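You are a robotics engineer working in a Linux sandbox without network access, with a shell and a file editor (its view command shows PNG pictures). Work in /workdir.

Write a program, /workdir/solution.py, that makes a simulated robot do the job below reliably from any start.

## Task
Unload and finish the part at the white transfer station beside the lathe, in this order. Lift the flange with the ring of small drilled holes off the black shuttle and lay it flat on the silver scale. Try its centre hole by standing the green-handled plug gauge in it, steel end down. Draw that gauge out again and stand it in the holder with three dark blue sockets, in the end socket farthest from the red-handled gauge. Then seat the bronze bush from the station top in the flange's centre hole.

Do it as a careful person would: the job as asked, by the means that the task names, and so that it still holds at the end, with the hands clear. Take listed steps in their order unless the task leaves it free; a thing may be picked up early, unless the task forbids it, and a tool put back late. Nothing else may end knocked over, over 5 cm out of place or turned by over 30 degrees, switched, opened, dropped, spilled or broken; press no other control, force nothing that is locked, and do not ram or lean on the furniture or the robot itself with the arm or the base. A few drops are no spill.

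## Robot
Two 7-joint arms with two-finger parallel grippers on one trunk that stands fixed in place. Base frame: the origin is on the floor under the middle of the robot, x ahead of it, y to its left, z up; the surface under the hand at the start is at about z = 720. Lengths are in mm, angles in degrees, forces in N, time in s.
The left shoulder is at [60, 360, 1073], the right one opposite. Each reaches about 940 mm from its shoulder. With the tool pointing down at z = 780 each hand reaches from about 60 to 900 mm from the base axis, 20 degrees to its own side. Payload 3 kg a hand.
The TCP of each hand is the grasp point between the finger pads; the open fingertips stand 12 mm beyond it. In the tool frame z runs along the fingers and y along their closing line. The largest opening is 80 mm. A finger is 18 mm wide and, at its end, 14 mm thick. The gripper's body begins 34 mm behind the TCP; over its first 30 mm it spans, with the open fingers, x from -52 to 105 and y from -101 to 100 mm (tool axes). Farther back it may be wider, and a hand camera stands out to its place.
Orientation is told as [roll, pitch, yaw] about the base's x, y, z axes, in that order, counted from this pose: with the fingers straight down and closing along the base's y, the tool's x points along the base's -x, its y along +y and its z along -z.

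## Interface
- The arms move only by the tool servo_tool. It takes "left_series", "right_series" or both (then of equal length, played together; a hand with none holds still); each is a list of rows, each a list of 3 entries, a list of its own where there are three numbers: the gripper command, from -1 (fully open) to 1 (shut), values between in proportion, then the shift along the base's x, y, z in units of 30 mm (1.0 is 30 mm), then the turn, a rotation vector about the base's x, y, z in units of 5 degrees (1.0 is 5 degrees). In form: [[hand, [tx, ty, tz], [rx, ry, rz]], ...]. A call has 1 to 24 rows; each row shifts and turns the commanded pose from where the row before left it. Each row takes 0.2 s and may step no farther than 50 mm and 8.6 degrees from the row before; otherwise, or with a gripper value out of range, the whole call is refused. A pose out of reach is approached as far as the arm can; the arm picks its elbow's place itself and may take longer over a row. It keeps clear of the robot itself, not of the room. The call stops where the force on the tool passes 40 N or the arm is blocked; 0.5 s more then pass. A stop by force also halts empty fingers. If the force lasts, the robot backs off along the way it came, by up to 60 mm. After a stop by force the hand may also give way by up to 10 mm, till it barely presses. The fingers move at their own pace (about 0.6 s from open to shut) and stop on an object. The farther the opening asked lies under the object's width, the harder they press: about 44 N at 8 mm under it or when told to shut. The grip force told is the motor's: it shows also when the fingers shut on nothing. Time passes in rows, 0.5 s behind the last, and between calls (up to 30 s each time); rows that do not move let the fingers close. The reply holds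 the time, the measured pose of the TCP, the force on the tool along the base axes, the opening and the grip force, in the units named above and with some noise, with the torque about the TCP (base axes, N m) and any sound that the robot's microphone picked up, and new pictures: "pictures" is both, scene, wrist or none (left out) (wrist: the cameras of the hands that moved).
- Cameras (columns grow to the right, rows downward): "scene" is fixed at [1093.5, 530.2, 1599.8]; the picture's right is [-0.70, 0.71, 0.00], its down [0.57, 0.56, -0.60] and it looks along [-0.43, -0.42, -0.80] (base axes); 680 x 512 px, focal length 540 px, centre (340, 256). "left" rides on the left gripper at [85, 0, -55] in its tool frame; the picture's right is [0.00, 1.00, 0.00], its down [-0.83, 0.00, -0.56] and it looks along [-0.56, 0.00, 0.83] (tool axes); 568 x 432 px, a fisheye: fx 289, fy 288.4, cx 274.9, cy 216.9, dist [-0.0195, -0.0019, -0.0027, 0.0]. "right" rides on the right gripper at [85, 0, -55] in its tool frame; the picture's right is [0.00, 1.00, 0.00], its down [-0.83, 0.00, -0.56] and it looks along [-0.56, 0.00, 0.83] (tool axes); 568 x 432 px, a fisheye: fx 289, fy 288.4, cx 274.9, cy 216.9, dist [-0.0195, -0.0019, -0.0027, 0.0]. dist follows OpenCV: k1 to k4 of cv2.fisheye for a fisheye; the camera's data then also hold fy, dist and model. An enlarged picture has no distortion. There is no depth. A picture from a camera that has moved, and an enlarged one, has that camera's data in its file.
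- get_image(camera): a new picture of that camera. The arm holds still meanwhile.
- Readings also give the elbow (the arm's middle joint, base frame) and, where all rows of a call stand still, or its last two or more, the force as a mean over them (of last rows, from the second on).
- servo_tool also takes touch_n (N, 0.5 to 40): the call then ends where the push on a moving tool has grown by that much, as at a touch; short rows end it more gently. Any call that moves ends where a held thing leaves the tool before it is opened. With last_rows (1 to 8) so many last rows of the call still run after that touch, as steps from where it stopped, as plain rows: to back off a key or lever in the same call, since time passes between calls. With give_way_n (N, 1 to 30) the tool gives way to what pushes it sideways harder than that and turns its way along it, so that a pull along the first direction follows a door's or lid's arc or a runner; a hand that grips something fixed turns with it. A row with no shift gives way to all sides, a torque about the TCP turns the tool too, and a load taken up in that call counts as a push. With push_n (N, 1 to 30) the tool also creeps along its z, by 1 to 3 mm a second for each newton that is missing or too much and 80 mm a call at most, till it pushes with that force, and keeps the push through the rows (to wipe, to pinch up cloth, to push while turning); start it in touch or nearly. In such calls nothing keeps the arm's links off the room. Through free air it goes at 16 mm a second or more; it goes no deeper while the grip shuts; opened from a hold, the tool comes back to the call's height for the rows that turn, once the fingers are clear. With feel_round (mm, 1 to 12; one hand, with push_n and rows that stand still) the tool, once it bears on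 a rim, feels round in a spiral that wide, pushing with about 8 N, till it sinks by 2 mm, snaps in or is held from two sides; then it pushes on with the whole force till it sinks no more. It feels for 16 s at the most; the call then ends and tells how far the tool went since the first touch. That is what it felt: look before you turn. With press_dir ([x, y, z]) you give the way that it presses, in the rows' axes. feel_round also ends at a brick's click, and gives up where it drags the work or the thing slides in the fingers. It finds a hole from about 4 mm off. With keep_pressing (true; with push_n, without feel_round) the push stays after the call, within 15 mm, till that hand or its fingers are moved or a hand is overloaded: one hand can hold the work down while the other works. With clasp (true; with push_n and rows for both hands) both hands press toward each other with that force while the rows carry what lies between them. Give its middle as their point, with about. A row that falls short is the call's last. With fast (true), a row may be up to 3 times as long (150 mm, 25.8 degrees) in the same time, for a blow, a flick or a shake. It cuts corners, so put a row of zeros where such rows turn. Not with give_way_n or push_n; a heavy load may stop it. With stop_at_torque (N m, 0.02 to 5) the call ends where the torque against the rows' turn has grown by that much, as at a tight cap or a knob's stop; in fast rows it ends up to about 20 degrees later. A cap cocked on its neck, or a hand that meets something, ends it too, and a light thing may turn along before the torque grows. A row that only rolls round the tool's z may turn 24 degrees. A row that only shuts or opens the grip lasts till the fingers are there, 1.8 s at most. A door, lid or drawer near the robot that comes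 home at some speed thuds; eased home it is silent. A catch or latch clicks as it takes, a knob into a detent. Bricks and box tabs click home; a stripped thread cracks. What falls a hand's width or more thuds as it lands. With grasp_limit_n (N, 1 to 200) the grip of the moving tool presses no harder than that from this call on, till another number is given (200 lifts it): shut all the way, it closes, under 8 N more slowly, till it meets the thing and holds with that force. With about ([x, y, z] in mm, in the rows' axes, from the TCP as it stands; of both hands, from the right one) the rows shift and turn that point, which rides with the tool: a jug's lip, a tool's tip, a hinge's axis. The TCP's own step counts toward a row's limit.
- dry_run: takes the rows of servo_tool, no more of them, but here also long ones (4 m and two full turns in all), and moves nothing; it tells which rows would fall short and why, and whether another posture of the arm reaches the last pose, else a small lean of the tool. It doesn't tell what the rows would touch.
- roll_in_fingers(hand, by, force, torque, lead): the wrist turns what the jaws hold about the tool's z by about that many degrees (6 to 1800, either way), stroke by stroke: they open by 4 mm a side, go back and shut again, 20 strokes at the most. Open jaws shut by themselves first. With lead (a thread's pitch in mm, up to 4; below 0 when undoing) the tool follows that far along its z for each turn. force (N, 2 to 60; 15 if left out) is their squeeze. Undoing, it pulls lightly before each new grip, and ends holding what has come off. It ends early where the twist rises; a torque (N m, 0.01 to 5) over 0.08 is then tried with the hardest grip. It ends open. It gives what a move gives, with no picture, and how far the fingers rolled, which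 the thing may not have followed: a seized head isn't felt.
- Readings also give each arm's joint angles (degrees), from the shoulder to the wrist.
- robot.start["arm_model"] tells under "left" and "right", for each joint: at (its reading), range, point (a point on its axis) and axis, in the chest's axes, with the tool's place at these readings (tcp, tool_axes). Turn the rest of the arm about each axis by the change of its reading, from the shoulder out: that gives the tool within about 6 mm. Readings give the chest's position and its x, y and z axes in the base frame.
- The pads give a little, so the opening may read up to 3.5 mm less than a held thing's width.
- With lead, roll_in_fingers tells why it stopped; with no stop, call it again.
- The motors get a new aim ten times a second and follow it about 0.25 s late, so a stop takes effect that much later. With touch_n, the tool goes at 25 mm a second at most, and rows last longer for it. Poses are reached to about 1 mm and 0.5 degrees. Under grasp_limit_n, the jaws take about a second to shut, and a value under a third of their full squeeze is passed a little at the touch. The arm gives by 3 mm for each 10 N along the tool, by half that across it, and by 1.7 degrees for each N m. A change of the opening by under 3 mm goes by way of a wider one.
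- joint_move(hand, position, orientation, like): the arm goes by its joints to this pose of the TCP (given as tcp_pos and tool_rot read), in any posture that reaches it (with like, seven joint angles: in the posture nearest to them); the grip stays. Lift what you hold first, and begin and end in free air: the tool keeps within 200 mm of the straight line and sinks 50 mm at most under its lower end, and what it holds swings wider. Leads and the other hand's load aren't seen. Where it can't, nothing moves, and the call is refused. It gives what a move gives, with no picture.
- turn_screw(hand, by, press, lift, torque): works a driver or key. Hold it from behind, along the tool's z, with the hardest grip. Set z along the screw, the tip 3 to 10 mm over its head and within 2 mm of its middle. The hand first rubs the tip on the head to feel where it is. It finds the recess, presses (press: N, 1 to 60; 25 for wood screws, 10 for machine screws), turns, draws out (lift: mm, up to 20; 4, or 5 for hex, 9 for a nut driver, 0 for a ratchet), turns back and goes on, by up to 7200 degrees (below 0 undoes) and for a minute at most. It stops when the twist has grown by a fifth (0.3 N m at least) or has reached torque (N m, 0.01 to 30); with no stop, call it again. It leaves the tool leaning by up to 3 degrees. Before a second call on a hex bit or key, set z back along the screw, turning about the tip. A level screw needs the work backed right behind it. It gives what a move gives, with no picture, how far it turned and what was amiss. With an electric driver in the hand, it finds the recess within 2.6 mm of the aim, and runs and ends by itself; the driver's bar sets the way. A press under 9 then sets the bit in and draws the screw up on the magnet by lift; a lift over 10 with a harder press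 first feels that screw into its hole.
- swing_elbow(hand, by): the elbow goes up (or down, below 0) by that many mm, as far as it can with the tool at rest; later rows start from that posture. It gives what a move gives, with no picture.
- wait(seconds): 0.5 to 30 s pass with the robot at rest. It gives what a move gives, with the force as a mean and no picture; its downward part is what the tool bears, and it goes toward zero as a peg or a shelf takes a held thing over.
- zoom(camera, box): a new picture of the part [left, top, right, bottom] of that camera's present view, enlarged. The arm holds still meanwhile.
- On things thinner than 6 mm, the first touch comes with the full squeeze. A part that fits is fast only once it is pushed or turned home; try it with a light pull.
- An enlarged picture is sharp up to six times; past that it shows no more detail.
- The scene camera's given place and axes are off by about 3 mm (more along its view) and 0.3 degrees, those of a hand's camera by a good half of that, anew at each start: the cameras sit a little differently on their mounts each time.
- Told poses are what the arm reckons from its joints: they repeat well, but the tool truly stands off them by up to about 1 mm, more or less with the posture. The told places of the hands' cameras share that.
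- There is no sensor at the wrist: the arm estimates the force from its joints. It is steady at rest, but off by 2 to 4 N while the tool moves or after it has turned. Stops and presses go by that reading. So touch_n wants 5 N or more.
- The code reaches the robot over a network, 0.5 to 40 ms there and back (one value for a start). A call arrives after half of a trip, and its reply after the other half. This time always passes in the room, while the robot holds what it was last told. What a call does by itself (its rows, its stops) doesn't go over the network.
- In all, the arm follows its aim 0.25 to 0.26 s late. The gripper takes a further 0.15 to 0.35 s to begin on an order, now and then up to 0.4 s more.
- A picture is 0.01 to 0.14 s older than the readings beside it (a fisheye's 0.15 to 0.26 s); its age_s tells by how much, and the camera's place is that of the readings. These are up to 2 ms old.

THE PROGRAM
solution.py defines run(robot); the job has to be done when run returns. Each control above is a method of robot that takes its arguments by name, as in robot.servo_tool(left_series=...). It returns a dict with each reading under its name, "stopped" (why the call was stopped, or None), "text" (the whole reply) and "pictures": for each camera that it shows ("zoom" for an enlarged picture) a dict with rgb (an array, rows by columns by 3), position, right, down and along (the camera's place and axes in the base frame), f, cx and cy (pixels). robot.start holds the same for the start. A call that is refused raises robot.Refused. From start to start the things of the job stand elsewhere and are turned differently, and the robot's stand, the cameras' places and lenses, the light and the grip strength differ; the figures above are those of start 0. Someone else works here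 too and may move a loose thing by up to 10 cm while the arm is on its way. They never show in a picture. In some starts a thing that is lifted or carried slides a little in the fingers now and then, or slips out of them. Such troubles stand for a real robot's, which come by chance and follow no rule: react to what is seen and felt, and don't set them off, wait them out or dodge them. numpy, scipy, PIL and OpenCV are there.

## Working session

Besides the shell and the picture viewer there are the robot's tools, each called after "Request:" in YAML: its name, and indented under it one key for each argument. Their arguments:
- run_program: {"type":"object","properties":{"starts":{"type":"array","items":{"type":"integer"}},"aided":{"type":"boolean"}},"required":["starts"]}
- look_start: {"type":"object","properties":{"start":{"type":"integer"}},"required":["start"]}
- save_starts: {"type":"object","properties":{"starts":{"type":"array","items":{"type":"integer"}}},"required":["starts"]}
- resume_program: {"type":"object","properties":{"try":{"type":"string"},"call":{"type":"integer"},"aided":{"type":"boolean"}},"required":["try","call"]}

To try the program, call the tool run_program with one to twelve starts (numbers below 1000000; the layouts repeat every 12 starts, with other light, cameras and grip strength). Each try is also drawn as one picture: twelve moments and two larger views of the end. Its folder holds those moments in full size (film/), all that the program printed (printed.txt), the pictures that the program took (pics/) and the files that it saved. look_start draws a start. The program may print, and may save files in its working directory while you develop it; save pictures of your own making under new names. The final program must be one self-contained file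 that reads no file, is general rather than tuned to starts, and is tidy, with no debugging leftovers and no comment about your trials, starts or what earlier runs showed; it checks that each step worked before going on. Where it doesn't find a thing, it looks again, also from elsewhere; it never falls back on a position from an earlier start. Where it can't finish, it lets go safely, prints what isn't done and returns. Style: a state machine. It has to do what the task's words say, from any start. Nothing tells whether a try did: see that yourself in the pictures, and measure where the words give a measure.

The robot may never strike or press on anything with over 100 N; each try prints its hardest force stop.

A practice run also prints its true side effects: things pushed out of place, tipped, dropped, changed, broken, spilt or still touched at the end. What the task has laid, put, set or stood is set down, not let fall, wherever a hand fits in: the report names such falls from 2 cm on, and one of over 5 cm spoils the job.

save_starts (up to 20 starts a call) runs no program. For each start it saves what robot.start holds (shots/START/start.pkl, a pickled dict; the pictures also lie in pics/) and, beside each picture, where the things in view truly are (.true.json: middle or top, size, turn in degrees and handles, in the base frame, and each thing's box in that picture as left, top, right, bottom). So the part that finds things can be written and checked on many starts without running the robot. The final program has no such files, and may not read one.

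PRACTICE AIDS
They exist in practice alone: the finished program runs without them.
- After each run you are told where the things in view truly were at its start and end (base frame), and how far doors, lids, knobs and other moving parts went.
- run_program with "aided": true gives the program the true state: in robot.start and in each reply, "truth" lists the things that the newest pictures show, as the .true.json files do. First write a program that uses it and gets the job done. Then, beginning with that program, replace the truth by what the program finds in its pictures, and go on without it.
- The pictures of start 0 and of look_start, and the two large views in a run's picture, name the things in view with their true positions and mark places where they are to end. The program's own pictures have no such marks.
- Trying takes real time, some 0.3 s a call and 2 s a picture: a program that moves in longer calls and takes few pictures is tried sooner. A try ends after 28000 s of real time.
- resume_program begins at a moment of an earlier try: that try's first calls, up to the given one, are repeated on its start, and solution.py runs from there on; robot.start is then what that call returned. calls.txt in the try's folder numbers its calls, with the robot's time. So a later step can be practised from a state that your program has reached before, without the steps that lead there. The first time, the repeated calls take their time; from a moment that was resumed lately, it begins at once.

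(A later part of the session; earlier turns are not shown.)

View /workdir/dev/a.png

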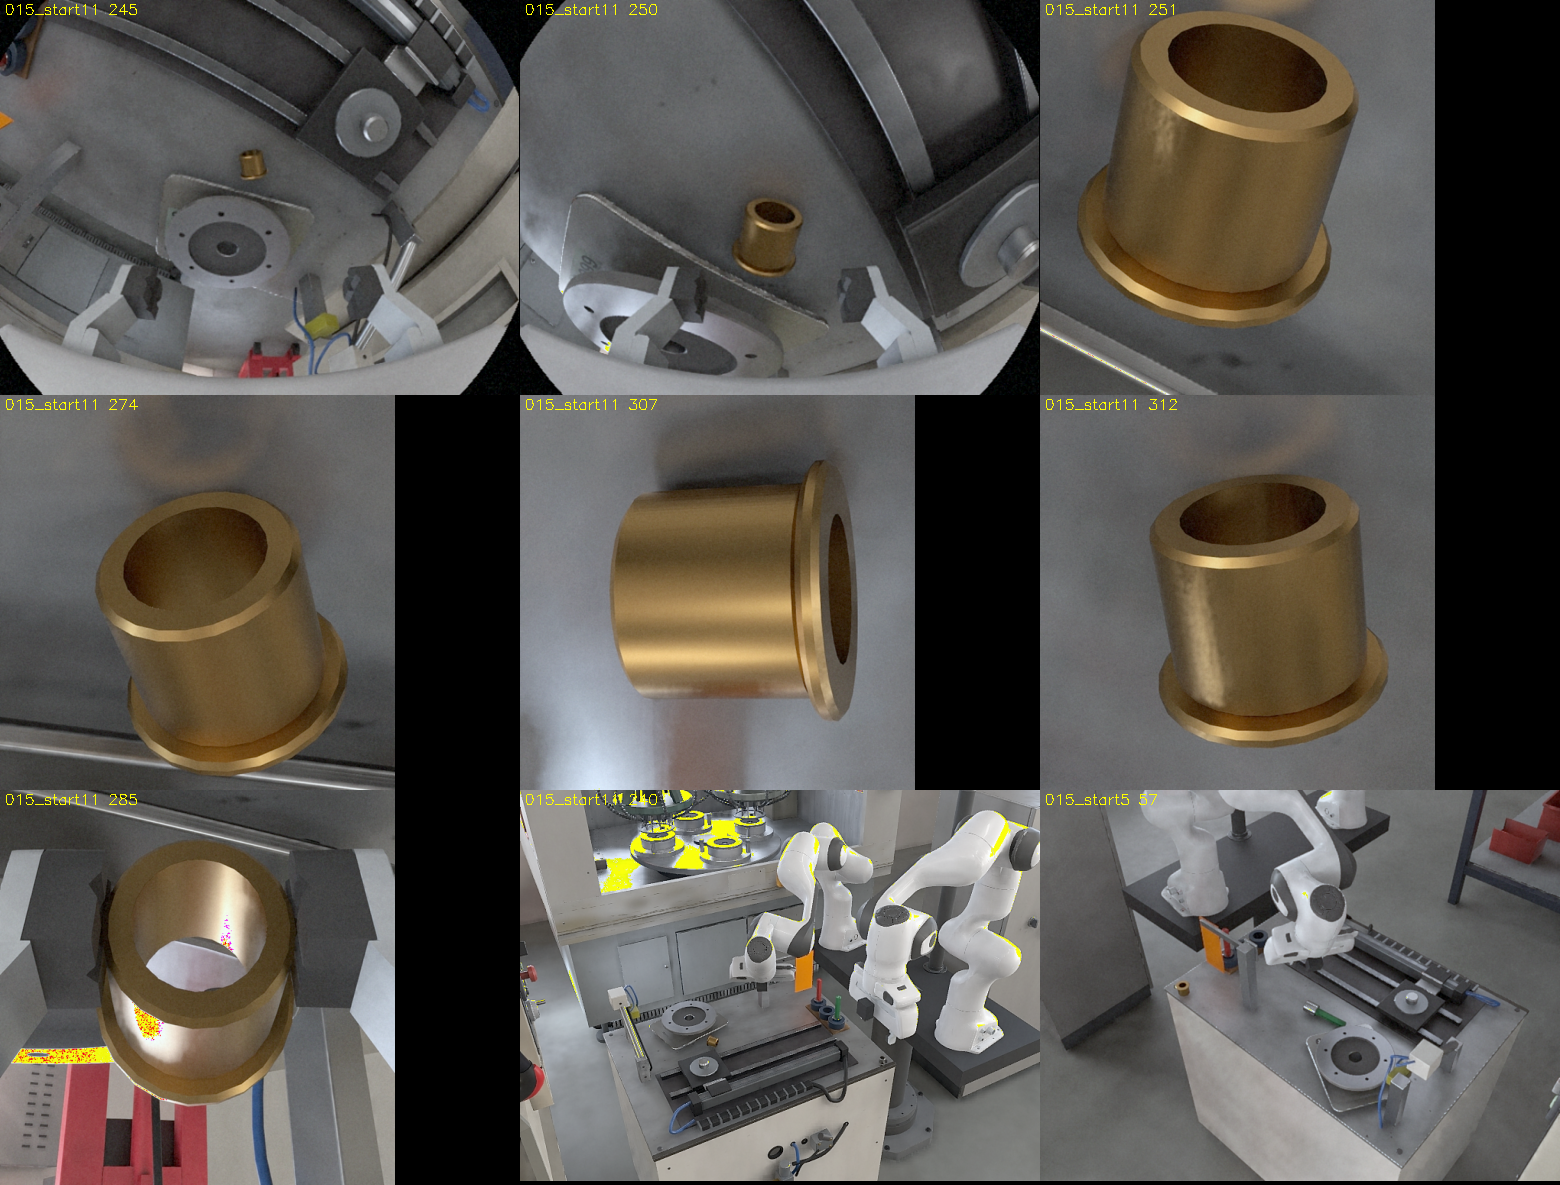

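```bash
cd /workdir/dev; wc -l src/*; cat build.sh; cat src/10_geometry* src/20_vision*
```

```text
  168 src/10_geometry.py
  256 src/20_vision.py
  151 src/30_models.py
  247 src/40_bench.py
  193 src/50_planning.py
  118 src/60_robot.py
  208 src/70_handling.py
  464 src/80_job.py
 1805 total
#!/bin/bash
# build.sh [final]
cd /workdir/dev
if [ "$1" = final ]; then cat src/*.py > ../solution.py; else cat src/*.py debug.py "$@" > ../solution.py; fi
python3 -m py_compile ../solution.py; d=hist/$(date +%d%H%M%S); mkdir -p $d; cp src/*.py debug.py $d; wc -l ../solution.py
"""Lay the flange on the scale, try its bore with the green gauge, stow the gauge, seat the bush.

Lengths are in mm, angles in degrees, forces in N.  A pose is [x, y, z, roll, pitch, yaw]
of a TCP in the base frame; a frame is a 4 x 4 matrix.
"""
import contextlib
import copy
import itertools
from collections import Counter, namedtuple

import cv2
import numpy as np
from scipy.spatial.transform import Rotation

UP = np.array([0.0, 0.0, 1.0])
TOOL_DOWN = np.diag([-1.0, 1.0, -1.0])


# ---------------------------------------------------------------- geometry

def unit(v):
    return v / (np.linalg.norm(v, axis=-1, keepdims=True) + 1e-12)


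def dot(a, b):
    return np.sum(a * b, axis=-1)


def wrap(angle, period=360.0):
    return (angle + period / 2) % period - period / 2


def bearing(v):
    return np.degrees(np.arctan2(v[..., 1], v[..., 0]))


def heading(angle):
    a = np.radians(angle)
    return np.stack([np.cos(a), np.sin(a), 0 * a], axis=-1)


def apart(a, b):
    """Distance as seen from above."""
    return np.linalg.norm(np.asarray(a)[..., :2] - np.asarray(b)[..., :2], axis=-1)


def slant(axis):
    return np.degrees(np.arccos(np.clip(axis[..., 2], -1, 1)))


def turn(vector):
    return Rotation.from_rotvec(vector, degrees=True).as_matrix()


def swing(a, b):
    """The smallest rotation that takes direction a to direction b."""
    return Rotation.align_vectors([b], [a])[0].as_matrix()


def frame(origin, axes=np.eye(3)):
    origin = np.asarray(origin, float)
    f = np.zeros(np.broadcast_shapes(origin.shape[:-1], axes.shape[:-2]) + (4, 4))
    f[..., :3, :3], f[..., :3, 3], f[..., 3, 3] = axes, origin, 1
    return f


def spin(angles):
    return frame(np.zeros(3), turn(np.multiply.outer(angles, UP)))


def turned_about(point, axes):
    return frame(point, axes) @ frame(-np.asarray(point, float))


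def origin_of(f):
    return f[..., :3, 3]


def axis_of(f):
    return f[..., :3, 2]


def untwisted(f, like):
    """The frame of a round thing, turned about its z to come nearest to another frame."""
    return frame(origin_of(f), swing(axis_of(like), axis_of(f)) @ like[:3, :3])


def carry_points(f, points):
    """Points given in a frame (or in each of several), in that frame's parent."""
    return points @ np.swapaxes(f[..., :3, :3], -1, -2) + f[..., None, :3, 3]


def frame_of(pose):
    pose = np.asarray(pose, float)
    axes = Rotation.from_euler("xyz", pose[..., 3:].reshape(-1, 3), degrees=True).as_matrix()
    return frame(pose[..., :3], axes.reshape(pose.shape[:-1] + (3, 3)) @ TOOL_DOWN)


def pose_of(f):
    axes = (f[..., :3, :3] @ TOOL_DOWN).reshape(-1, 3, 3)
    angles = Rotation.from_matrix(axes).as_euler("xyz", degrees=True)
    return np.concatenate([origin_of(f), angles.reshape(f.shape[:-2] + (3,))], axis=-1)


def shifted(pose, step):
    step = np.asarray(step, float)
    return pose + np.concatenate([step, 0 * step], axis=-1)


def raised(pose, height):
    return shifted(pose, UP * height)


class Solid(namedtuple("Solid", "frame half corner")):
    """A box whose upright edges may be rounded, up to a cylinder."""

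    def within(self, parent):
        return Solid(parent @ self.frame, self.half, self.corner)

    def distance(self, points):
        q = np.abs((points - origin_of(self.frame)) @ self.frame[:3, :3]) - self.half
        x, y, z = q[..., 0] + self.corner, q[..., 1] + self.corner, q[..., 2]
        side = np.hypot(x.clip(0), y.clip(0)) + np.maximum(x, y).clip(max=0) - self.corner
        return np.hypot(side.clip(0), z.clip(0)) + np.maximum(side, z).clip(max=0)

    def hides(self, eye, points):
        """Whether the sight lines from the eye to the points pass through the solid."""
        lines = points - eye
        length = np.linalg.norm(lines, axis=-1)
        rays = lines / length[:, None]
        middle = origin_of(self.frame) - eye
        near = np.flatnonzero(middle @ middle - (rays @ middle) ** 2 < self.half @ self.half)
        gone = np.zeros(len(near))
        hidden = np.zeros(len(points), bool)
        for _ in range(24):
            gap = self.distance(eye + gone[:, None] * rays[near])
            hidden[near[gap < 0]] = True
            gone = gone + gap + 1.0
            going = (gap >= 0) & (gone < length[near])
            near, gone = near[going], gone[going]
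            if not len(near):
                break
        return hidden


def box(xs, ys, zs, corner=0.0):
    spans = np.array([xs, ys, zs], float)
    return Solid(frame(spans.mean(axis=1)), np.ptp(spans, axis=1) / 2, corner)


def drum(radius, zs, x=0.0, y=0.0):
    return box((x - radius, x + radius), (y - radius, y + radius), zs, radius)


def rod(a, b, radius):
    half = np.linalg.norm(b - a) / 2 + radius * 0.8
    return drum(radius, (-half, half)).within(frame((a + b) / 2, swing(UP, b - a)))


def balls(radius, xs, ys, zs):
    """A lattice of spheres, each [x, y, z, radius]."""
    return np.array(list(itertools.product(xs, ys, zs, [radius])), float)


def placed(solids, parent):
    return [solid.within(parent) for solid in solids]


# ---------------------------------------------------------------- pictures

def colour_cast(picture):
    """The tint of a camera and its light, taking most of the workshop to be grey."""
    colours = picture["rgb"].reshape(-1, 3).astype(float)
    colours = colours[(colours.min(axis=1) > 15) & (colours.max(axis=1) < 245)]
    return np.median(colours / colours.mean(axis=1, keepdims=True), axis=0)


class View:
    """A picture with its camera, and the solids that stand in its way."""

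    def __init__(self, picture, eye, cast=1.0, blockers=()):
        self.rgb = (picture["rgb"] / cast).astype(np.float32)
        self.eye = np.asarray(eye, float)
        self.axes = np.array([picture["right"], picture["down"], picture["along"]], float)
        self.focal = np.array([picture["f"], picture.get("fy", picture["f"])])
        self.centre = np.array([picture["cx"], picture["cy"]]) - 0.5
        fisheye = picture.get("model") == "fisheye"
        self.lens = np.r_[np.asarray(picture["dist"])[::-1], 1.0] if fisheye else None
        self.size = np.array(self.rgb.shape[1::-1])
        self.blockers = list(blockers)
        self.smooth = cv2.GaussianBlur(self.rgb, (0, 0), 0.8)
        self.hsv = cv2.cvtColor(self.smooth / 255, cv2.COLOR_RGB2HSV)

    def toward(self, point, radius, solids):
        """This view with just those blockers and solids that may hide something near a point."""
        line = np.linspace(self.eye, point, 60)
        view = copy.copy(self)
        view.blockers = [solid for solid in [*self.blockers, *solids]
                         if np.any(solid.distance(line) < np.linspace(12, radius + 12, 60))]
        return view

    def pixels(self, points):
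        local = (points - self.eye) @ self.axes.T
        across, depth = local[..., :2], local[..., 2:]
        if self.lens is None:
            return self.centre + self.focal * across / np.maximum(depth, 1.0)
        off = np.linalg.norm(across, axis=-1, keepdims=True) + 1e-9
        angle = np.minimum(np.arctan2(off, depth), 1.6)
        return self.centre + self.focal * across / off * angle * np.polyval(self.lens, angle ** 2)

    def rays(self, pixels):
        across = (pixels - self.centre) / self.focal
        off = np.linalg.norm(across, axis=-1, keepdims=True) + 1e-9
        angle = np.arctan(off)
        if self.lens is not None:
            for _ in range(8):
                angle = off / np.polyval(self.lens, angle ** 2)
        return np.concatenate([across / off * np.sin(angle), np.cos(angle)], axis=-1) @ self.axes

    def at_height(self, pixels, z):
        rays = self.rays(pixels)
        return self.eye + rays * (z - self.eye[2]) / np.minimum(rays[..., 2:], -1e-3)

    def grain(self, point):
        """Millimetres to a pixel at that point."""
        return np.linalg.norm(point - self.eye, axis=-1) / self.focal[0]

    def frames(self, points):
        pixels = self.pixels(points)
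        inside = np.all((pixels > 2) & (pixels < self.size - 3), axis=-1)
        if self.lens is not None:
            inside &= np.linalg.norm((pixels - self.centre) / self.focal, axis=-1) < 1.0
        return inside

    def sees(self, points, solids=()):
        seen = self.frames(points)
        for solid in [*self.blockers, *solids]:
            seen[seen] = ~solid.hides(self.eye, points[seen])
        return seen

    def sample(self, pixels, image=None):
        image = self.smooth if image is None else image
        return cv2.remap(image, pixels.astype(np.float32), None, cv2.INTER_LINEAR,
                         borderMode=cv2.BORDER_REPLICATE)

    def painted(self, paint):
        """A mask of the pixels that have this paint."""
        hue, saturation, value = np.moveaxis(self.hsv, -1, 0)
        return ((np.abs(wrap(hue - paint.hue)) < paint.spread) & (saturation > paint.saturation)
                & (saturation * value > 0.015)).astype(np.uint8)


Paint = namedtuple("Paint", "hue spread saturation")


# An outline is an array of edge points, each [x, y, z, tangent x, y, z, shade].  With shade 1
# the side to the left of the tangent is the brighter one, with -1 the darker, with 0 either.

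def ring(radius, z, shade=0, count=48, x=0.0, y=0.0):
    angles = np.arange(count) * 360.0 / count
    return np.c_[radius * heading(angles) + [x, y, z], heading(angles + 90), np.full(count, shade)]


def edge(a, b, shade=0, count=10):
    a, b = np.asarray(a, float), np.asarray(b, float)
    points = a + (np.arange(count)[:, None] + 0.5) / count * (b - a)
    return np.c_[points, np.tile(unit(b - a), (count, 1)), np.full(count, shade)]


def polygon(corners, shade=0, count=10):
    return np.vstack([edge(a, b, shade, count) for a, b in zip(corners, np.roll(corners, -1, 0))])


def facing(outline, eye):
    """Which points of an anticlockwise level outline have their outer wall toward the eye."""
    return dot(np.cross(outline[:, 3:6], UP), eye - outline[:, :3]) > 0


def flanks(radius, zs, eye, count=8):
    """The two silhouette lines of a cylinder about z."""
    spread = np.degrees(np.arccos(min(1.0, radius / (np.hypot(*eye[:2]) + 1e-9))))
    feet = radius * heading(bearing(eye) + np.array([-spread, spread]))
    return np.vstack([edge(p + UP * zs[0], p + UP * zs[1], 0, count) for p in feet])


Match = namedtuple("Match", "view points normals pixels misses weights")
Fit = namedtuple("Fit", "frame score")
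NO_FIT = Fit(np.eye(4), 0.0)


def best_fit(fits):
    return max(fits, key=lambda fit: fit.score, default=NO_FIT)


def unless_outdone(fit, rival, margin):
    return rival if rival.score > fit.score + margin else fit


def match_edges(view, shape, place, reach):
    """Find, within reach, the picture's edge for each visible outline point of a shape."""
    eye = (view.eye - origin_of(place)) @ place[:3, :3]
    outline = shape.outline(eye)
    points = carry_points(place, outline[:, :3])
    seen = view.sees(points, placed(shape.core, place))
    if seen.sum() < 6:
        return None
    outline, points = outline[seen], points[seen]
    pixels = view.pixels(points)
    tangents = unit(view.pixels(points + 0.1 * outline[:, 3:6] @ place[:3, :3].T) - pixels)
    normals = tangents[:, ::-1] * [1, -1]
    span = float(np.clip(reach / np.median(view.grain(points)), 2.0, 40.0))
    steps = np.arange(-np.ceil(span) - 1.5, np.ceil(span) + 1.6, 0.5)
    line = pixels[:, None] + steps[:, None] * normals[:, None]
    profile = sum(view.sample(line + k * tangents[:, None]) for k in (-1.5, 0, 1.5)) / 3
    change = (profile[:, 4:] - profile[:, :-4]) @ shape.channels
    steps = steps[2:-2]
    shade = outline[:, 6:]
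    strength = np.where(shade == 0, np.linalg.norm(change, axis=-1), shade * change[..., 0])
    before, middle, after = strength[:, :-2], strength[:, 1:-1], strength[:, 2:]
    peaks = (middle >= before) & (middle > after) & (middle > 1.5)
    merit = peaks * np.sqrt(middle.clip(0)) * np.exp(-0.7 * (steps[1:-1] / span) ** 2)
    best = np.arange(len(points)), merit.argmax(axis=1)
    bend = np.minimum(before[best] - 2 * middle[best] + after[best], -1e-6)
    misses = steps[1:-1][best[1]] + np.clip(0.25 * (before[best] - after[best]) / bend, -0.5, 0.5)
    found = pixels + misses[:, None] * normals
    ends = view.sample(found[:, None] + np.array([[-2.0], [2.0]]) * tangents[:, None]) @ shape.channels
    askew = np.linalg.norm(ends[:, 1] - ends[:, 0], axis=-1) / 2 / middle[best].clip(1e-3)
    weights = peaks[best] * np.clip(middle[best] / 5.0, 0, 1) * np.clip(2.2 - 2 * askew, 0, 1)
    return Match(view, outline[:, :3], normals, found, misses, weights)


def nudged(place, change):
    return place @ frame(change[:3], turn(change[3:]))


def fit_shape(views, shape, guess, freedom, reach):
    """Lay a shape's outline on the edges in the views.

    freedom tells how far the shape may be off the guess, along and about its own axes.
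    The score is the share of the visible outline that lies on an edge.
    """
    freedom = np.asarray(freedom, float)
    free = np.flatnonzero(freedom)
    change = np.zeros(6)

    def misses_at(trial):
        place = nudged(guess, trial)
        return np.concatenate([dot(m.view.pixels(carry_points(place, m.points)) - m.pixels, m.normals)
                               for m in matches])

    for share in (1.0, 0.7, 0.45, 0.25, 0.12, 0.0):
        matches = [match_edges(view, shape, nudged(guess, change), max(reach * share, 0.8))
                   for view in views]
        matches = [m for m in matches if m]
        if not matches:
            return Fit(guess, 0.0)
        weights = np.concatenate([m.weights for m in matches])
        misses = misses_at(change)
        slopes = np.stack([(misses_at(change + 0.01 * np.eye(6)[k]) - misses) / 0.01 for k in free], 1)
        for _ in range(4):
            spread = max(0.5, 1.2 * np.median(np.abs(misses[weights >= np.median(weights)])))
            trust = weights / (1 + (misses / spread) ** 2) ** 2 / spread ** 2
            prior = freedom[free] ** -2.0
            step = -np.linalg.solve(slopes.T @ (slopes * trust[:, None]) + np.diag(prior),
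                                    slopes.T @ (trust * misses) + prior * change[free])
            change[free] += step
            misses = misses + slopes @ step
    place = nudged(guess, change)
    slack = np.concatenate([np.full(len(m.points), max(1.1, shape.slack / m.view.grain(origin_of(place))))
                            for m in matches])
    return Fit(place, float(np.mean(weights * (np.abs(misses) < slack))))


def edge_maps(image, valid, count=24):
    """How clearly the image brightens in each of count directions, then the same for either sense."""
    slope = np.dstack([cv2.Sobel(image, -1, 1, 0), cv2.Sobel(image, -1, 0, 1)])
    strength = np.linalg.norm(slope, axis=-1)
    clarity = valid * strength / (strength + 3 * np.median(strength[valid]) + 1.0)
    agreement = unit(slope) @ heading(np.arange(count) * 360.0 / count)[:, :2].T.astype(np.float32)
    maps = cv2.dilate(clarity[..., None] * (10 * agreement - 9).clip(0), np.ones((3, 3)))
    maps = np.moveaxis(maps, -1, 0)
    return np.ascontiguousarray([maps, np.maximum(maps, np.roll(maps, count // 2, axis=0))])


def sweep(view, shape, plane, xs, ys, yaws, cell, count):
    """The likeliest places for a shape that stands level within a rectangle of a plane."""
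    outline = shape.outline(UP * 1e4)
    top = np.median(outline[:, 2])
    outline = outline[np.abs(outline[:, 2] - top) < 2 * cell]
    rim = int(np.hypot(outline[:, 0], outline[:, 1]).max() / cell) + 2
    along, across = (np.arange(low - rim * cell, high + rim * cell, cell) for low, high in (xs, ys))
    grid = np.stack(np.broadcast_arrays(along, across[:, None], top), axis=-1)
    points = carry_points(plane, grid.reshape(-1, 3))
    valid = view.frames(points).reshape(grid.shape[:2])
    if not valid.any():
        return []
    image = view.sample(view.pixels(points.reshape(grid.shape))) @ shape.channels[:, 0].astype(np.float32)
    maps = edge_maps(cv2.GaussianBlur(image, (0, 0), 0.7), valid)
    grid = grid[rim:-rim, rim:-rim] * [1, 1, 0]
    windows = np.lib.stride_tricks.sliding_window_view(maps, grid.shape[:2], axis=(2, 3))
    either = (outline[:, 6] == 0).astype(int)
    brighter = bearing(outline[:, 3:6]) + np.where(outline[:, 6] < 0, -90, 90)
    votes = []
    for yaw in yaws:
        cells = np.rint(carry_points(spin(yaw), outline[:, :3]) / cell).astype(int) + rim
        ways = np.rint((brighter + yaw) / 360 * maps.shape[1]).astype(int) % maps.shape[1]
        votes.append(sum(windows[index] for index in zip(either, ways, cells[:, 1], cells[:, 0])))
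    best, best_yaw = np.max(votes, axis=0), np.argmax(votes, axis=0)
    places = []
    while len(places) < count and best.max() > 0.15 * len(outline):
        peak = np.unravel_index(best.argmax(), best.shape)
        places.append(plane @ frame(grid[peak]) @ spin(yaws[best_yaw[peak]]))
        best[apart(grid, grid[peak]) < 5 * cell] = 0
    return places


def blobs(view, paint):
    """The pixels of each patch of this paint, the largest first."""
    mask = cv2.morphologyEx(view.painted(paint), cv2.MORPH_OPEN, np.ones((3, 3)))
    _, labels, stats, _ = cv2.connectedComponentsWithStats(mask)
    areas = stats[1:, cv2.CC_STAT_AREA]
    return [np.argwhere(labels == k + 1)[:, ::-1] for k in np.argsort(-areas)[:25] if areas[k] > 25]
```

```bash
cd /workdir/dev; cat src/30_models* src/40_bench*
```

```text
# ---------------------------------------------------------------- the station and its things

# A thing's own frame has its origin in the middle of its foot, and z up.  The station's frame
# lies on its top under the middle of the shuttle, with x along the rails, away from the holder.
STATION_TOP, STATION_X, STATION_Y = 720.0, (-542.0, 223.0), (-372.0, 190.0)
SHUTTLE_PIN = 62.0
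FLANGE_RADIUS, RECESS_RADIUS, HUB_RADIUS, MOUTH_RADIUS = 90.0, 55.0, 32.0, 15.8
FLANGE_TOP, BORE_MOUTH, HUB_TOP = 32.0, 26.0, 24.0
GAUGE_TOP, HANDLE_TOP, HANDLE_RADIUS = 115.0, 113.0, 9.0
PLUG_TOP, PLUG_LEAD, PLUG_RADIUS = 34.0, 0.5, 14.7
BUSH_TOP, COLLAR_EDGE, COLLAR_SEAT, SLEEVE_LEAD = 28.0, 27.0, 25.0, 0.5
COLLAR_RADIUS, SLEEVE_RADIUS, LINING_RADIUS = 18.0, 14.7, 10.4
SCALE_HALF, SCALE_TOP, TARE_KEY = (85.0, 110.0), 18.0, (56.0, -86.0)
SOCKET_PITCH, SOCKET_TOP, SOCKET_FLOOR, SOCKET_OUTER, SOCKET_INNER = 58.0, 33.0, 8.0, 27.5, 16.25

STATION_FLOORS = [box(STATION_X, STATION_Y, (-700, 0)), box((-438, 138), (-90, 150), (0, 7))]
STATION_SOLIDS = [
    box((-430, 118), (-68, -52), (0, 22)),          # rails
    box((-430, 118), (22, 38), (0, 22)),
    box((-61, 61), (-78, 80), (0, 40)),             # shuttle, its disc and its pin
    drum(42, (0, 44), y=-15),
    drum(14, (0, SHUTTLE_PIN), y=-15),
    box((-410, 88), (80, 128), (0, 62)),            # drive cylinder, carriage, cable chain, hose
    box((-30, 30), (55, 128), (0, 68)),
    box((-260, 90), (148, 182), (0, 22)),
    box((-405, -255), (128, 215), (20, 50), 30),
    box((-336, -298), (-282, -247), (0, 198)),      # post, with its bar and orange plate
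    box((-495, -336), (-255, -246), (166, 190)),
    box((-507, -437), (-247, -242), (32, 188)),
    box((128, 170), (-335, -278), (0, 95)),         # valve block on its post, and slanted cylinder
    box((106, 195), (-335, -230), (95, 222)),
    box((135, 185), (-230, -150), (70, 185)),
    box((135, 185), (-150, -72), (50, 125)),
    box((135, 185), (-112, -72), (0, 50)),
]
KEEP_OUT = [
    box((-545, -485), (105, 200), (0, 30)),         # the corner where a loose socket is kept
    box((-1900, -1190), (-540, -20), (-720, 1500)),  # the cabinet behind the robot
]

# A shape gives its outline for an eye, the solids that hide parts of that outline, the colour
# channels that show it best, and how far (mm) a true edge may lie off the outline.
Shape = namedtuple("Shape", "outline core channels slack")

GREY = np.array([[0.33], [0.33], [0.33]])
GREEN = np.array([[-0.9, 0.2], [1.2, 0.2], [-0.3, 0.2]])
RED = np.array([[0.9, 0.2], [-0.45, 0.2], [-0.45, 0.2]])
BRONZE = np.array([[0.6, 0.15], [0.4, 0.15], [-1.0, 0.15]])
BLUE = np.array([[-0.7, 0.33], [0.0, 0.33], [1.2, 0.33]])


def rectangle(xs, ys, z, shade=0, count=20):
    return polygon([(xs[i], ys[j], z) for i, j in ((0, 0), (1, 0), (1, 1), (0, 1))], shade, count)


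def near_arc(radius, z, eye):
    outline = ring(radius, z)
    return outline[facing(outline, eye)]


def station_outline(eye):
    return np.vstack([
        rectangle(STATION_X, STATION_Y, 0),
        edge((-438, 150, 6), (-438, -90, 6), -1, 24), edge((-438, -90, 6), (-90, -90, 6), -1, 30),
        *(edge((-425, y, 24), (-110, y, 24), shade, 14)
          for y, shade in ((-68, 1), (-52, -1), (22, 1), (38, -1))),
        *(edge((x, -244, 40), (x, -244, 180), 0, 12) for x in (-508, -436))])


def flange_outline(eye):
    return np.vstack([ring(FLANGE_RADIUS, FLANGE_TOP - 0.5), near_arc(FLANGE_RADIUS, HUB_TOP, eye),
                      ring(RECESS_RADIUS, FLANGE_TOP, -1, 72), ring(MOUTH_RADIUS, BORE_MOUTH, 0, 24)])


def gauge_outline(eye):
    corners = HANDLE_RADIUS * heading(60.0 * np.arange(6))
    lit = facing(polygon(corners, count=1), eye)
    lines = [edge(corners[k] + UP * PLUG_TOP, corners[k] + UP * HANDLE_TOP, -1 if lit[k] else 1, 20)
             for k in range(6) if lit[k] != lit[k - 1]]
    cap = polygon(corners + UP * HANDLE_TOP, count=5)
    return np.vstack([*lines, cap[facing(cap, eye) != (eye[2] > GAUGE_TOP)],
                      ring(PLUG_RADIUS, PLUG_TOP, 0, 36), near_arc(PLUG_RADIUS, PLUG_LEAD, eye),
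                      flanks(PLUG_RADIUS, (PLUG_LEAD, PLUG_TOP), eye, 5)])


def bush_outline(eye):
    if eye[2] > BUSH_TOP / 2:
        rings = [ring(COLLAR_RADIUS, COLLAR_EDGE), ring(LINING_RADIUS, BUSH_TOP, 0, 36),
                 near_arc(SLEEVE_RADIUS, SLEEVE_LEAD, eye)]
    else:
        rings = [ring(COLLAR_RADIUS, COLLAR_SEAT), ring(LINING_RADIUS, 0.0, 0, 36),
                 ring(SLEEVE_RADIUS, SLEEVE_LEAD)]
    return np.vstack([*rings, flanks(SLEEVE_RADIUS, (SLEEVE_LEAD, COLLAR_SEAT), eye)])


def scale_outline(eye):
    sides = rectangle(*np.outer(SCALE_HALF, (-1, 1)), SCALE_TOP, count=24)
    return np.vstack([sides[np.any(np.abs(sides[:, :2]) < np.subtract(SCALE_HALF, 14.0), axis=1)],
                      rectangle((-30, 30), (-97, -73), SCALE_TOP, count=6), ring(9, SCALE_TOP, -1, 28, *TARE_KEY)])


def holder_outline(eye):
    return np.vstack([ring(radius, SOCKET_TOP, shade, 32, x) for x in SOCKET_PITCH * np.arange(-1, 2)
                      for radius, shade in ((SOCKET_OUTER, 0), (SOCKET_INNER, -1))])


def finger_outline(eye):
    return np.vstack([line for side in (-1, 1) for line in (
        edge((9, side * 48.8, -5), (9, side * 48.8, 9), -side, 14),
        edge((-8, side * 47.3, -6.2), (8, side * 47.3, -6.2), -side, 10),
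        edge((9, side * 44, 9.8), (9, side * 52, 9.8), 0, 8))])


STATION = Shape(station_outline, [], GREY, 2.5)
OPEN_FINGERS = Shape(finger_outline, [], GREY, 0.3)

# A model has a shape and the solids that it fills; maybe also a paint that shows at its spots,
# and a hull of points on which it can come to lie.
Model = namedtuple("Model", "shape solids paint spots hull", defaults=(None, None, None))


def hoops(*sections):
    return np.vstack([ring(radius, z, count=12)[:, :3] for radius, z in sections])


def gauge_model(channels, paint):
    core = [drum(7.2, (PLUG_TOP, HANDLE_TOP - 1)), drum(PLUG_RADIUS - 1, (2, PLUG_TOP - 1))]
    solids = [drum(HANDLE_RADIUS, (0, GAUGE_TOP)), drum(PLUG_RADIUS, (0, PLUG_TOP))]
    hull = hoops((PLUG_RADIUS, 0), (PLUG_RADIUS, PLUG_TOP), *((8, z) for z in (55, 70, 85, 100, 113)))
    spots = edge(UP * 45, UP * 105)[:, :3]
    return Model(Shape(gauge_outline, core, channels, 0.7), solids, paint, spots, hull)


FLANGE, SCALE, HOLDER, RED_GAUGE, GAUGE, BUSH = "flange", "scale", "holder", "red gauge", "green gauge", "bush"
MODELS = {
    FLANGE: Model(Shape(flange_outline, [], GREY, 0.8),
                  [drum(FLANGE_RADIUS, (HUB_TOP - 2, BORE_MOUTH)), drum(HUB_RADIUS, (0, HUB_TOP))]),
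    SCALE: Model(Shape(scale_outline, [], np.c_[GREY, GREEN[:, 0]], 1.8),
                 [box(*np.outer(SCALE_HALF, (-1, 1)), (0, SCALE_TOP), 15)]),
    RED_GAUGE: gauge_model(RED, Paint(0, 13, 0.35)),
    GAUGE: gauge_model(GREEN, Paint(138, 28, 0.3)),
    HOLDER: Model(Shape(holder_outline, [], BLUE, 0.8),
                  [box((-86, 86), (-28, 28), (0, SOCKET_TOP), 28), box((-90, 90), (-35, 35), (0, SOCKET_FLOOR))],
                  Paint(220, 30, 0.12),
                  np.vstack([ring(22, SOCKET_TOP, 0, 12, x) for x in SOCKET_PITCH * np.arange(-1, 2)])[:, :3]),
    BUSH: Model(Shape(bush_outline, [drum(17.3, (25.5, 26.5)), drum(14.0, (1.5, 27))], BRONZE, 0.5),
                [drum(COLLAR_RADIUS, (0, BUSH_TOP))], Paint(36, 12, 0.25), hoops((14, COLLAR_EDGE)),
                hoops((SLEEVE_RADIUS, 0), (COLLAR_RADIUS, COLLAR_SEAT), (COLLAR_RADIUS, BUSH_TOP))),
}


# ---------------------------------------------------------------- finding things

STANDING, LOOSE = (8, 8, 0, 0, 0, 8), (8, 8, 8, 8, 8, 8)
KEEP_SCORE, FIND_SCORE, SURE_SCORE, CLOSE_SCORE = 0.42, 0.58, 0.72, 0.86


def outline_points(name, place):
    return carry_points(place, MODELS[name].shape.outline(np.array([1e3, 0, 1e3]))[:, :3])


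def bounds(name, place):
    """The middle and radius of a sphere round a thing's outline."""
    points = outline_points(name, place)
    middle = (points.min(axis=0) + points.max(axis=0)) / 2
    return middle, np.linalg.norm(points - middle, axis=1).max()


def middle_of(name, place):
    return bounds(name, place)[0]


def tipped(point, height, yaw, tilt):
    """The frame of a tilted thing, given the point of its axis at that height over its foot."""
    return frame(point) @ spin(yaw) @ frame(np.zeros(3), turn([0, tilt, 0])) @ frame(-UP * height)


def leaning(places):
    """Each level place of the flange, and the same with its rim dipped to four sides."""
    return [place @ turned_about(UP * FLANGE_TOP, turn(lean))
            for place in places for lean in [np.zeros(3), *(13 * heading(np.arange(0, 360, 90)))]]


def is_level(place):
    return slant(axis_of(place)) < 0.01


def sockets(holder):
    return holder @ frame([[x, 0, SOCKET_FLOOR] for x in SOCKET_PITCH * np.arange(-1, 2)])


class Bench:
    """What is known of the station and of the things on it.

    A missing thing has to be seen again before it is used.  Till then its last place, if it
    has one, is still kept clear of.  The grain tells how finely a place was seen.
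    """

    def __init__(self):
        self.station = None
        self.places = {}
        self.grains = {}
        self.last_seen = {}
        self.missing = set(MODELS)

    def fixed(self, solids):
        return [] if self.station is None else placed(solids, self.station)

    def things(self, *without):
        return [solid for name, place in self.places.items() if name not in without
                for solid in placed(MODELS[name].solids, place)]

    def solids(self, *without):
        return self.fixed(STATION_SOLIDS) + self.things(*without)

    def obstacles(self, *without):
        return self.fixed(STATION_FLOORS + KEEP_OUT) + self.solids(*without)

    def note(self, name, place, grain=np.inf):
        self.places[name], self.grains[name] = place, grain
        self.last_seen[name] = middle_of(name, place)
        self.missing.discard(name)

    def forget(self, name, point):
        self.places.pop(name, None)
        self.last_seen[name] = point
        self.missing.add(name)

    def over_station(self, point):
        x, y, _ = (point - origin_of(self.station)) @ self.station[:3, :3]
        return STATION_X[0] - 15 < x < STATION_X[1] + 15 and STATION_Y[0] - 15 < y < STATION_Y[1] + 25

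    def find_station(self, views):
        """Look for the flange, and round it for the station's edges."""
        shape = MODELS[FLANGE].shape
        level = frame(UP * (STATION_TOP + SHUTTLE_PIN))
        for view in views:
            for guess in leaning(sweep(view, shape, level, (0, 1150), (-1100, 1100), [0], 6.0, 5)):
                flange = fit_shape([view], shape, guess, (12, 12, 0, 12, 12, 0), 18)
                if flange.score < FIND_SCORE:
                    continue
                plane = frame([*origin_of(flange.frame)[:2], STATION_TOP])
                for place in sweep(view, STATION, plane, (-40, 40), (-40, 40), np.arange(0, 360, 1.5), 5.0, 2):
                    fit = fit_shape(views, STATION, place, STANDING, 14)
                    if fit.score > KEEP_SCORE:
                        self.station = fit.frame
                        return True
        return False

    def fit_station(self, views, freedom):
        views = [view.toward(origin_of(self.station), 2000, self.things()) for view in views]
        return fit_shape(views, STATION, self.station, freedom, 12)

    def measure(self, views, name, guess, reach, freedom=None):
        """Fit a thing near a guess; the score counts its paint too.  A level guess stays level."""
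        model = MODELS[name]
        middle, radius = bounds(name, guess)
        views = [view.toward(middle, radius, self.solids(name)) for view in views]
        place, score = fit_shape(views, model.shape, guess,
                                 freedom or (STANDING if is_level(guess) else LOOSE), reach)
        if model.paint is None:
            return Fit(place, score)
        view = views[0]
        spots = carry_points(place, model.spots)
        columns, rows = np.rint(view.pixels(spots[view.sees(spots)])).astype(int).T
        share = view.painted(model.paint)[rows, columns].sum() / max(len(rows), 1)
        if view.grain(middle) > 0.75:
            # A coarse view does not tell how far off a small thing is.
            found = middle_of(name, place)
            place = frame(view.at_height(view.pixels(found), middle[2]) - found) @ place
        return Fit(place, score * min(1.0, share / 0.8))

    def exposure(self, view, name, place):
        """The share of a thing that the view would show."""
        view = view.toward(*bounds(name, place), self.solids(name))
        return view.sees(outline_points(name, place)).mean()

    def landings(self, view, name, place):
        """A place on the station top, and those along its line of sight that rest on other things."""
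        hull = carry_points(place, MODELS[name].hull)
        sight = view.eye - hull.mean(axis=0)
        shifts = np.outer(np.arange(3.0, 70.0, 2.0), sight / max(sight[2], 1.0))
        gaps = [solid.distance(hull + shifts[:, None]).min(axis=1)
                for solid in self.fixed(STATION_FLOORS) + self.solids(name)]
        free = np.min(gaps, axis=0) > -1.0
        return [place, *(frame(shifts[1:][free[1:] & ~free[:-1]]) @ place)]

    def patches(self, view, name, height):
        """Patches of a thing's paint over the station, as points at that height above it."""
        patches = [view.at_height(blob, STATION_TOP + height) for blob in blobs(view, MODELS[name].paint)]
        return [points for points in patches if self.over_station(points.mean(axis=0))]

    def upright_guesses(self, view, name):
        def swept(height, yaws, cell, count):
            plane = self.station @ frame(UP * height)
            return sweep(view, MODELS[name].shape, plane, STATION_X, STATION_Y, yaws, cell, count)

        if name == FLANGE:
            return [place for height in (SHUTTLE_PIN, SCALE_TOP, 0) for place in swept(height, [0], 6.0, 2)]
        if name == SCALE:
            return swept(0, np.arange(0, 360, 4), 3.5, 30)
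        if name == HOLDER:
            return swept(0, np.arange(0, 180, 6), 3.0, 5)
        guesses = list(sockets(self.places[HOLDER])) if HOLDER in self.places else []
        guesses += [self.places[FLANGE]] if FLANGE in self.places else []
        if name == BUSH:
            return guesses + swept(0, [0], 2.0, 3)
        foot = SOCKET_FLOOR if name == RED_GAUGE else 0.0
        for height, sense in ((GAUGE_TOP, 1), (PLUG_TOP, -1)):
            for blob in blobs(view, MODELS[name].paint)[:8]:
                points = view.at_height(blob, STATION_TOP + foot + height)
                away = sense * apart(points, view.eye)
                end = points[away > away.max() - 2 * HANDLE_RADIUS].mean(axis=0)
                guesses.append(frame(end - UP * height))
        return guesses

    def fallen_guesses(self, view, name, upright):
        if name == FLANGE:
            return [place for place in leaning(upright[:4]) if not is_level(place)]
        guesses = [place for place in upright if name == GAUGE and origin_of(place)[2] < STATION_TOP + 1]
        patches = [points for points in self.patches(view, name, PLUG_RADIUS)
                   if 12 < np.ptp(points, axis=0).max() < (135 if name == GAUGE else 70)]
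        for points in patches[:3]:
            middle = points.mean(axis=0)
            if name == GAUGE:
                yaw = bearing(np.linalg.eigh(np.cov(points.T))[1][:, -1])
                guesses += [tipped(middle - UP * 3.5, (PLUG_TOP + GAUGE_TOP) / 2, yaw + flip, 94)
                            for flip in (0, 180)]
            else:
                guesses += [tipped(middle + UP * 1.5, BUSH_TOP / 2, yaw, 83) for yaw in range(0, 360, 30)]
                guesses += [tipped(middle, BUSH_TOP / 2, 0, tilt) for tilt in (0, 180)]
        return [place for guess in guesses if self.over_station(origin_of(guess))
                for place in self.landings(view, name, guess)]

    def plausible(self, view, name, place):
        """Whether a thing could be there: over the station, inside no part of it, and in sight."""
        points = outline_points(name, place)
        return (self.over_station(points.mean(axis=0))
                and all(np.mean(solid.distance(points) < -2) < 0.06 for solid in self.fixed(STATION_SOLIDS))
                and self.exposure(view, name, place) > 0.45)

    def best_of(self, view, name, guesses):
        guesses = itertools.islice((guess for guess in guesses if self.plausible(view, name, guess)),
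                                   4 if name == SCALE else None)
        fits = [self.measure([view], name, guess, 18 if name == FLANGE else 7) for guess in guesses]
        fits = [self.measure([view], name, fit.frame, 4) for fit in fits if fit.score > FIND_SCORE / 2]
        return best_fit(fit for fit in fits if fit.score > FIND_SCORE and self.plausible(view, name, fit.frame))

    def discover(self, view, name):
        """Look for a thing anywhere on the station, first as it should stand, then as it may have fallen."""
        upright = self.upright_guesses(view, name)
        fit = self.best_of(view, name, upright)
        if name in (FLANGE, GAUGE, BUSH) and fit.score < CLOSE_SCORE:
            fit = unless_outdone(fit, self.best_of(view, name, self.fallen_guesses(view, name, upright)), 0.1)
        return fit

    def track(self, views, name, place, reach=8, freedom=None):
        """Fit a thing where it should be; a hexagonal handle is tried at several turns."""
        turns = (0, 20, -20) if name == GAUGE else (0,)
        fit = best_fit(self.measure(views, name, place @ spin(angle), reach, freedom) for angle in turns)
        return best_fit([fit, *(self.measure(views, name, guess, 2, freedom) for guess in (fit.frame, place))])

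    def examine(self, view, name, place):
        """Fit a thing in a close view; where that goes poorly, let it be tilted, nearer or farther."""
        fit = self.track([view], name, place, 5)
        if fit.score > CLOSE_SCORE or name not in (FLANGE, GAUGE, BUSH):
            return fit
        sight = unit(middle_of(name, fit.frame) - view.eye)
        loose = best_fit(self.track([view], name, frame(sight * shift) @ fit.frame, 5, LOOSE)
                         for shift in ((0,) if name == FLANGE else (0, -10, 10, -22, 22)))
        return unless_outdone(fit, loose, 0.2 if name == FLANGE else 0.1)

    def has_moved(self, view, name, place):
        """Whether a view that shows a thing at this place contradicts its known place."""
        known = self.places[name]
        middles = np.array([middle_of(name, known), middle_of(name, place)])
        return (np.linalg.norm(np.diff(view.pixels(middles), axis=0)) > 4 + 3 / view.grain(middles[0])
                or axis_of(known) @ axis_of(place) < 0.9)

    def review(self, view, names):
        """Bring the things' places up to date with a view."""
        for name in names:
            lost = name in self.missing
            fit = NO_FIT
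            if name in self.places and self.exposure(view, name, self.places[name]) > (0.4 if lost else 0.6):
                fit = self.track([view], name, self.places[name])
            elif not lost:
                continue
            if fit.score < SURE_SCORE:
                fit = unless_outdone(fit, self.discover(view, name), 0.05 if lost else 0.15)
            grain = view.grain(origin_of(fit.frame))
            if fit.score > (FIND_SCORE if lost else KEEP_SCORE):
                if lost or grain < self.grains[name] or self.has_moved(view, name, fit.frame):
                    self.note(name, fit.frame, grain)
            elif grain < 1.5:
                self.missing.add(name)
```

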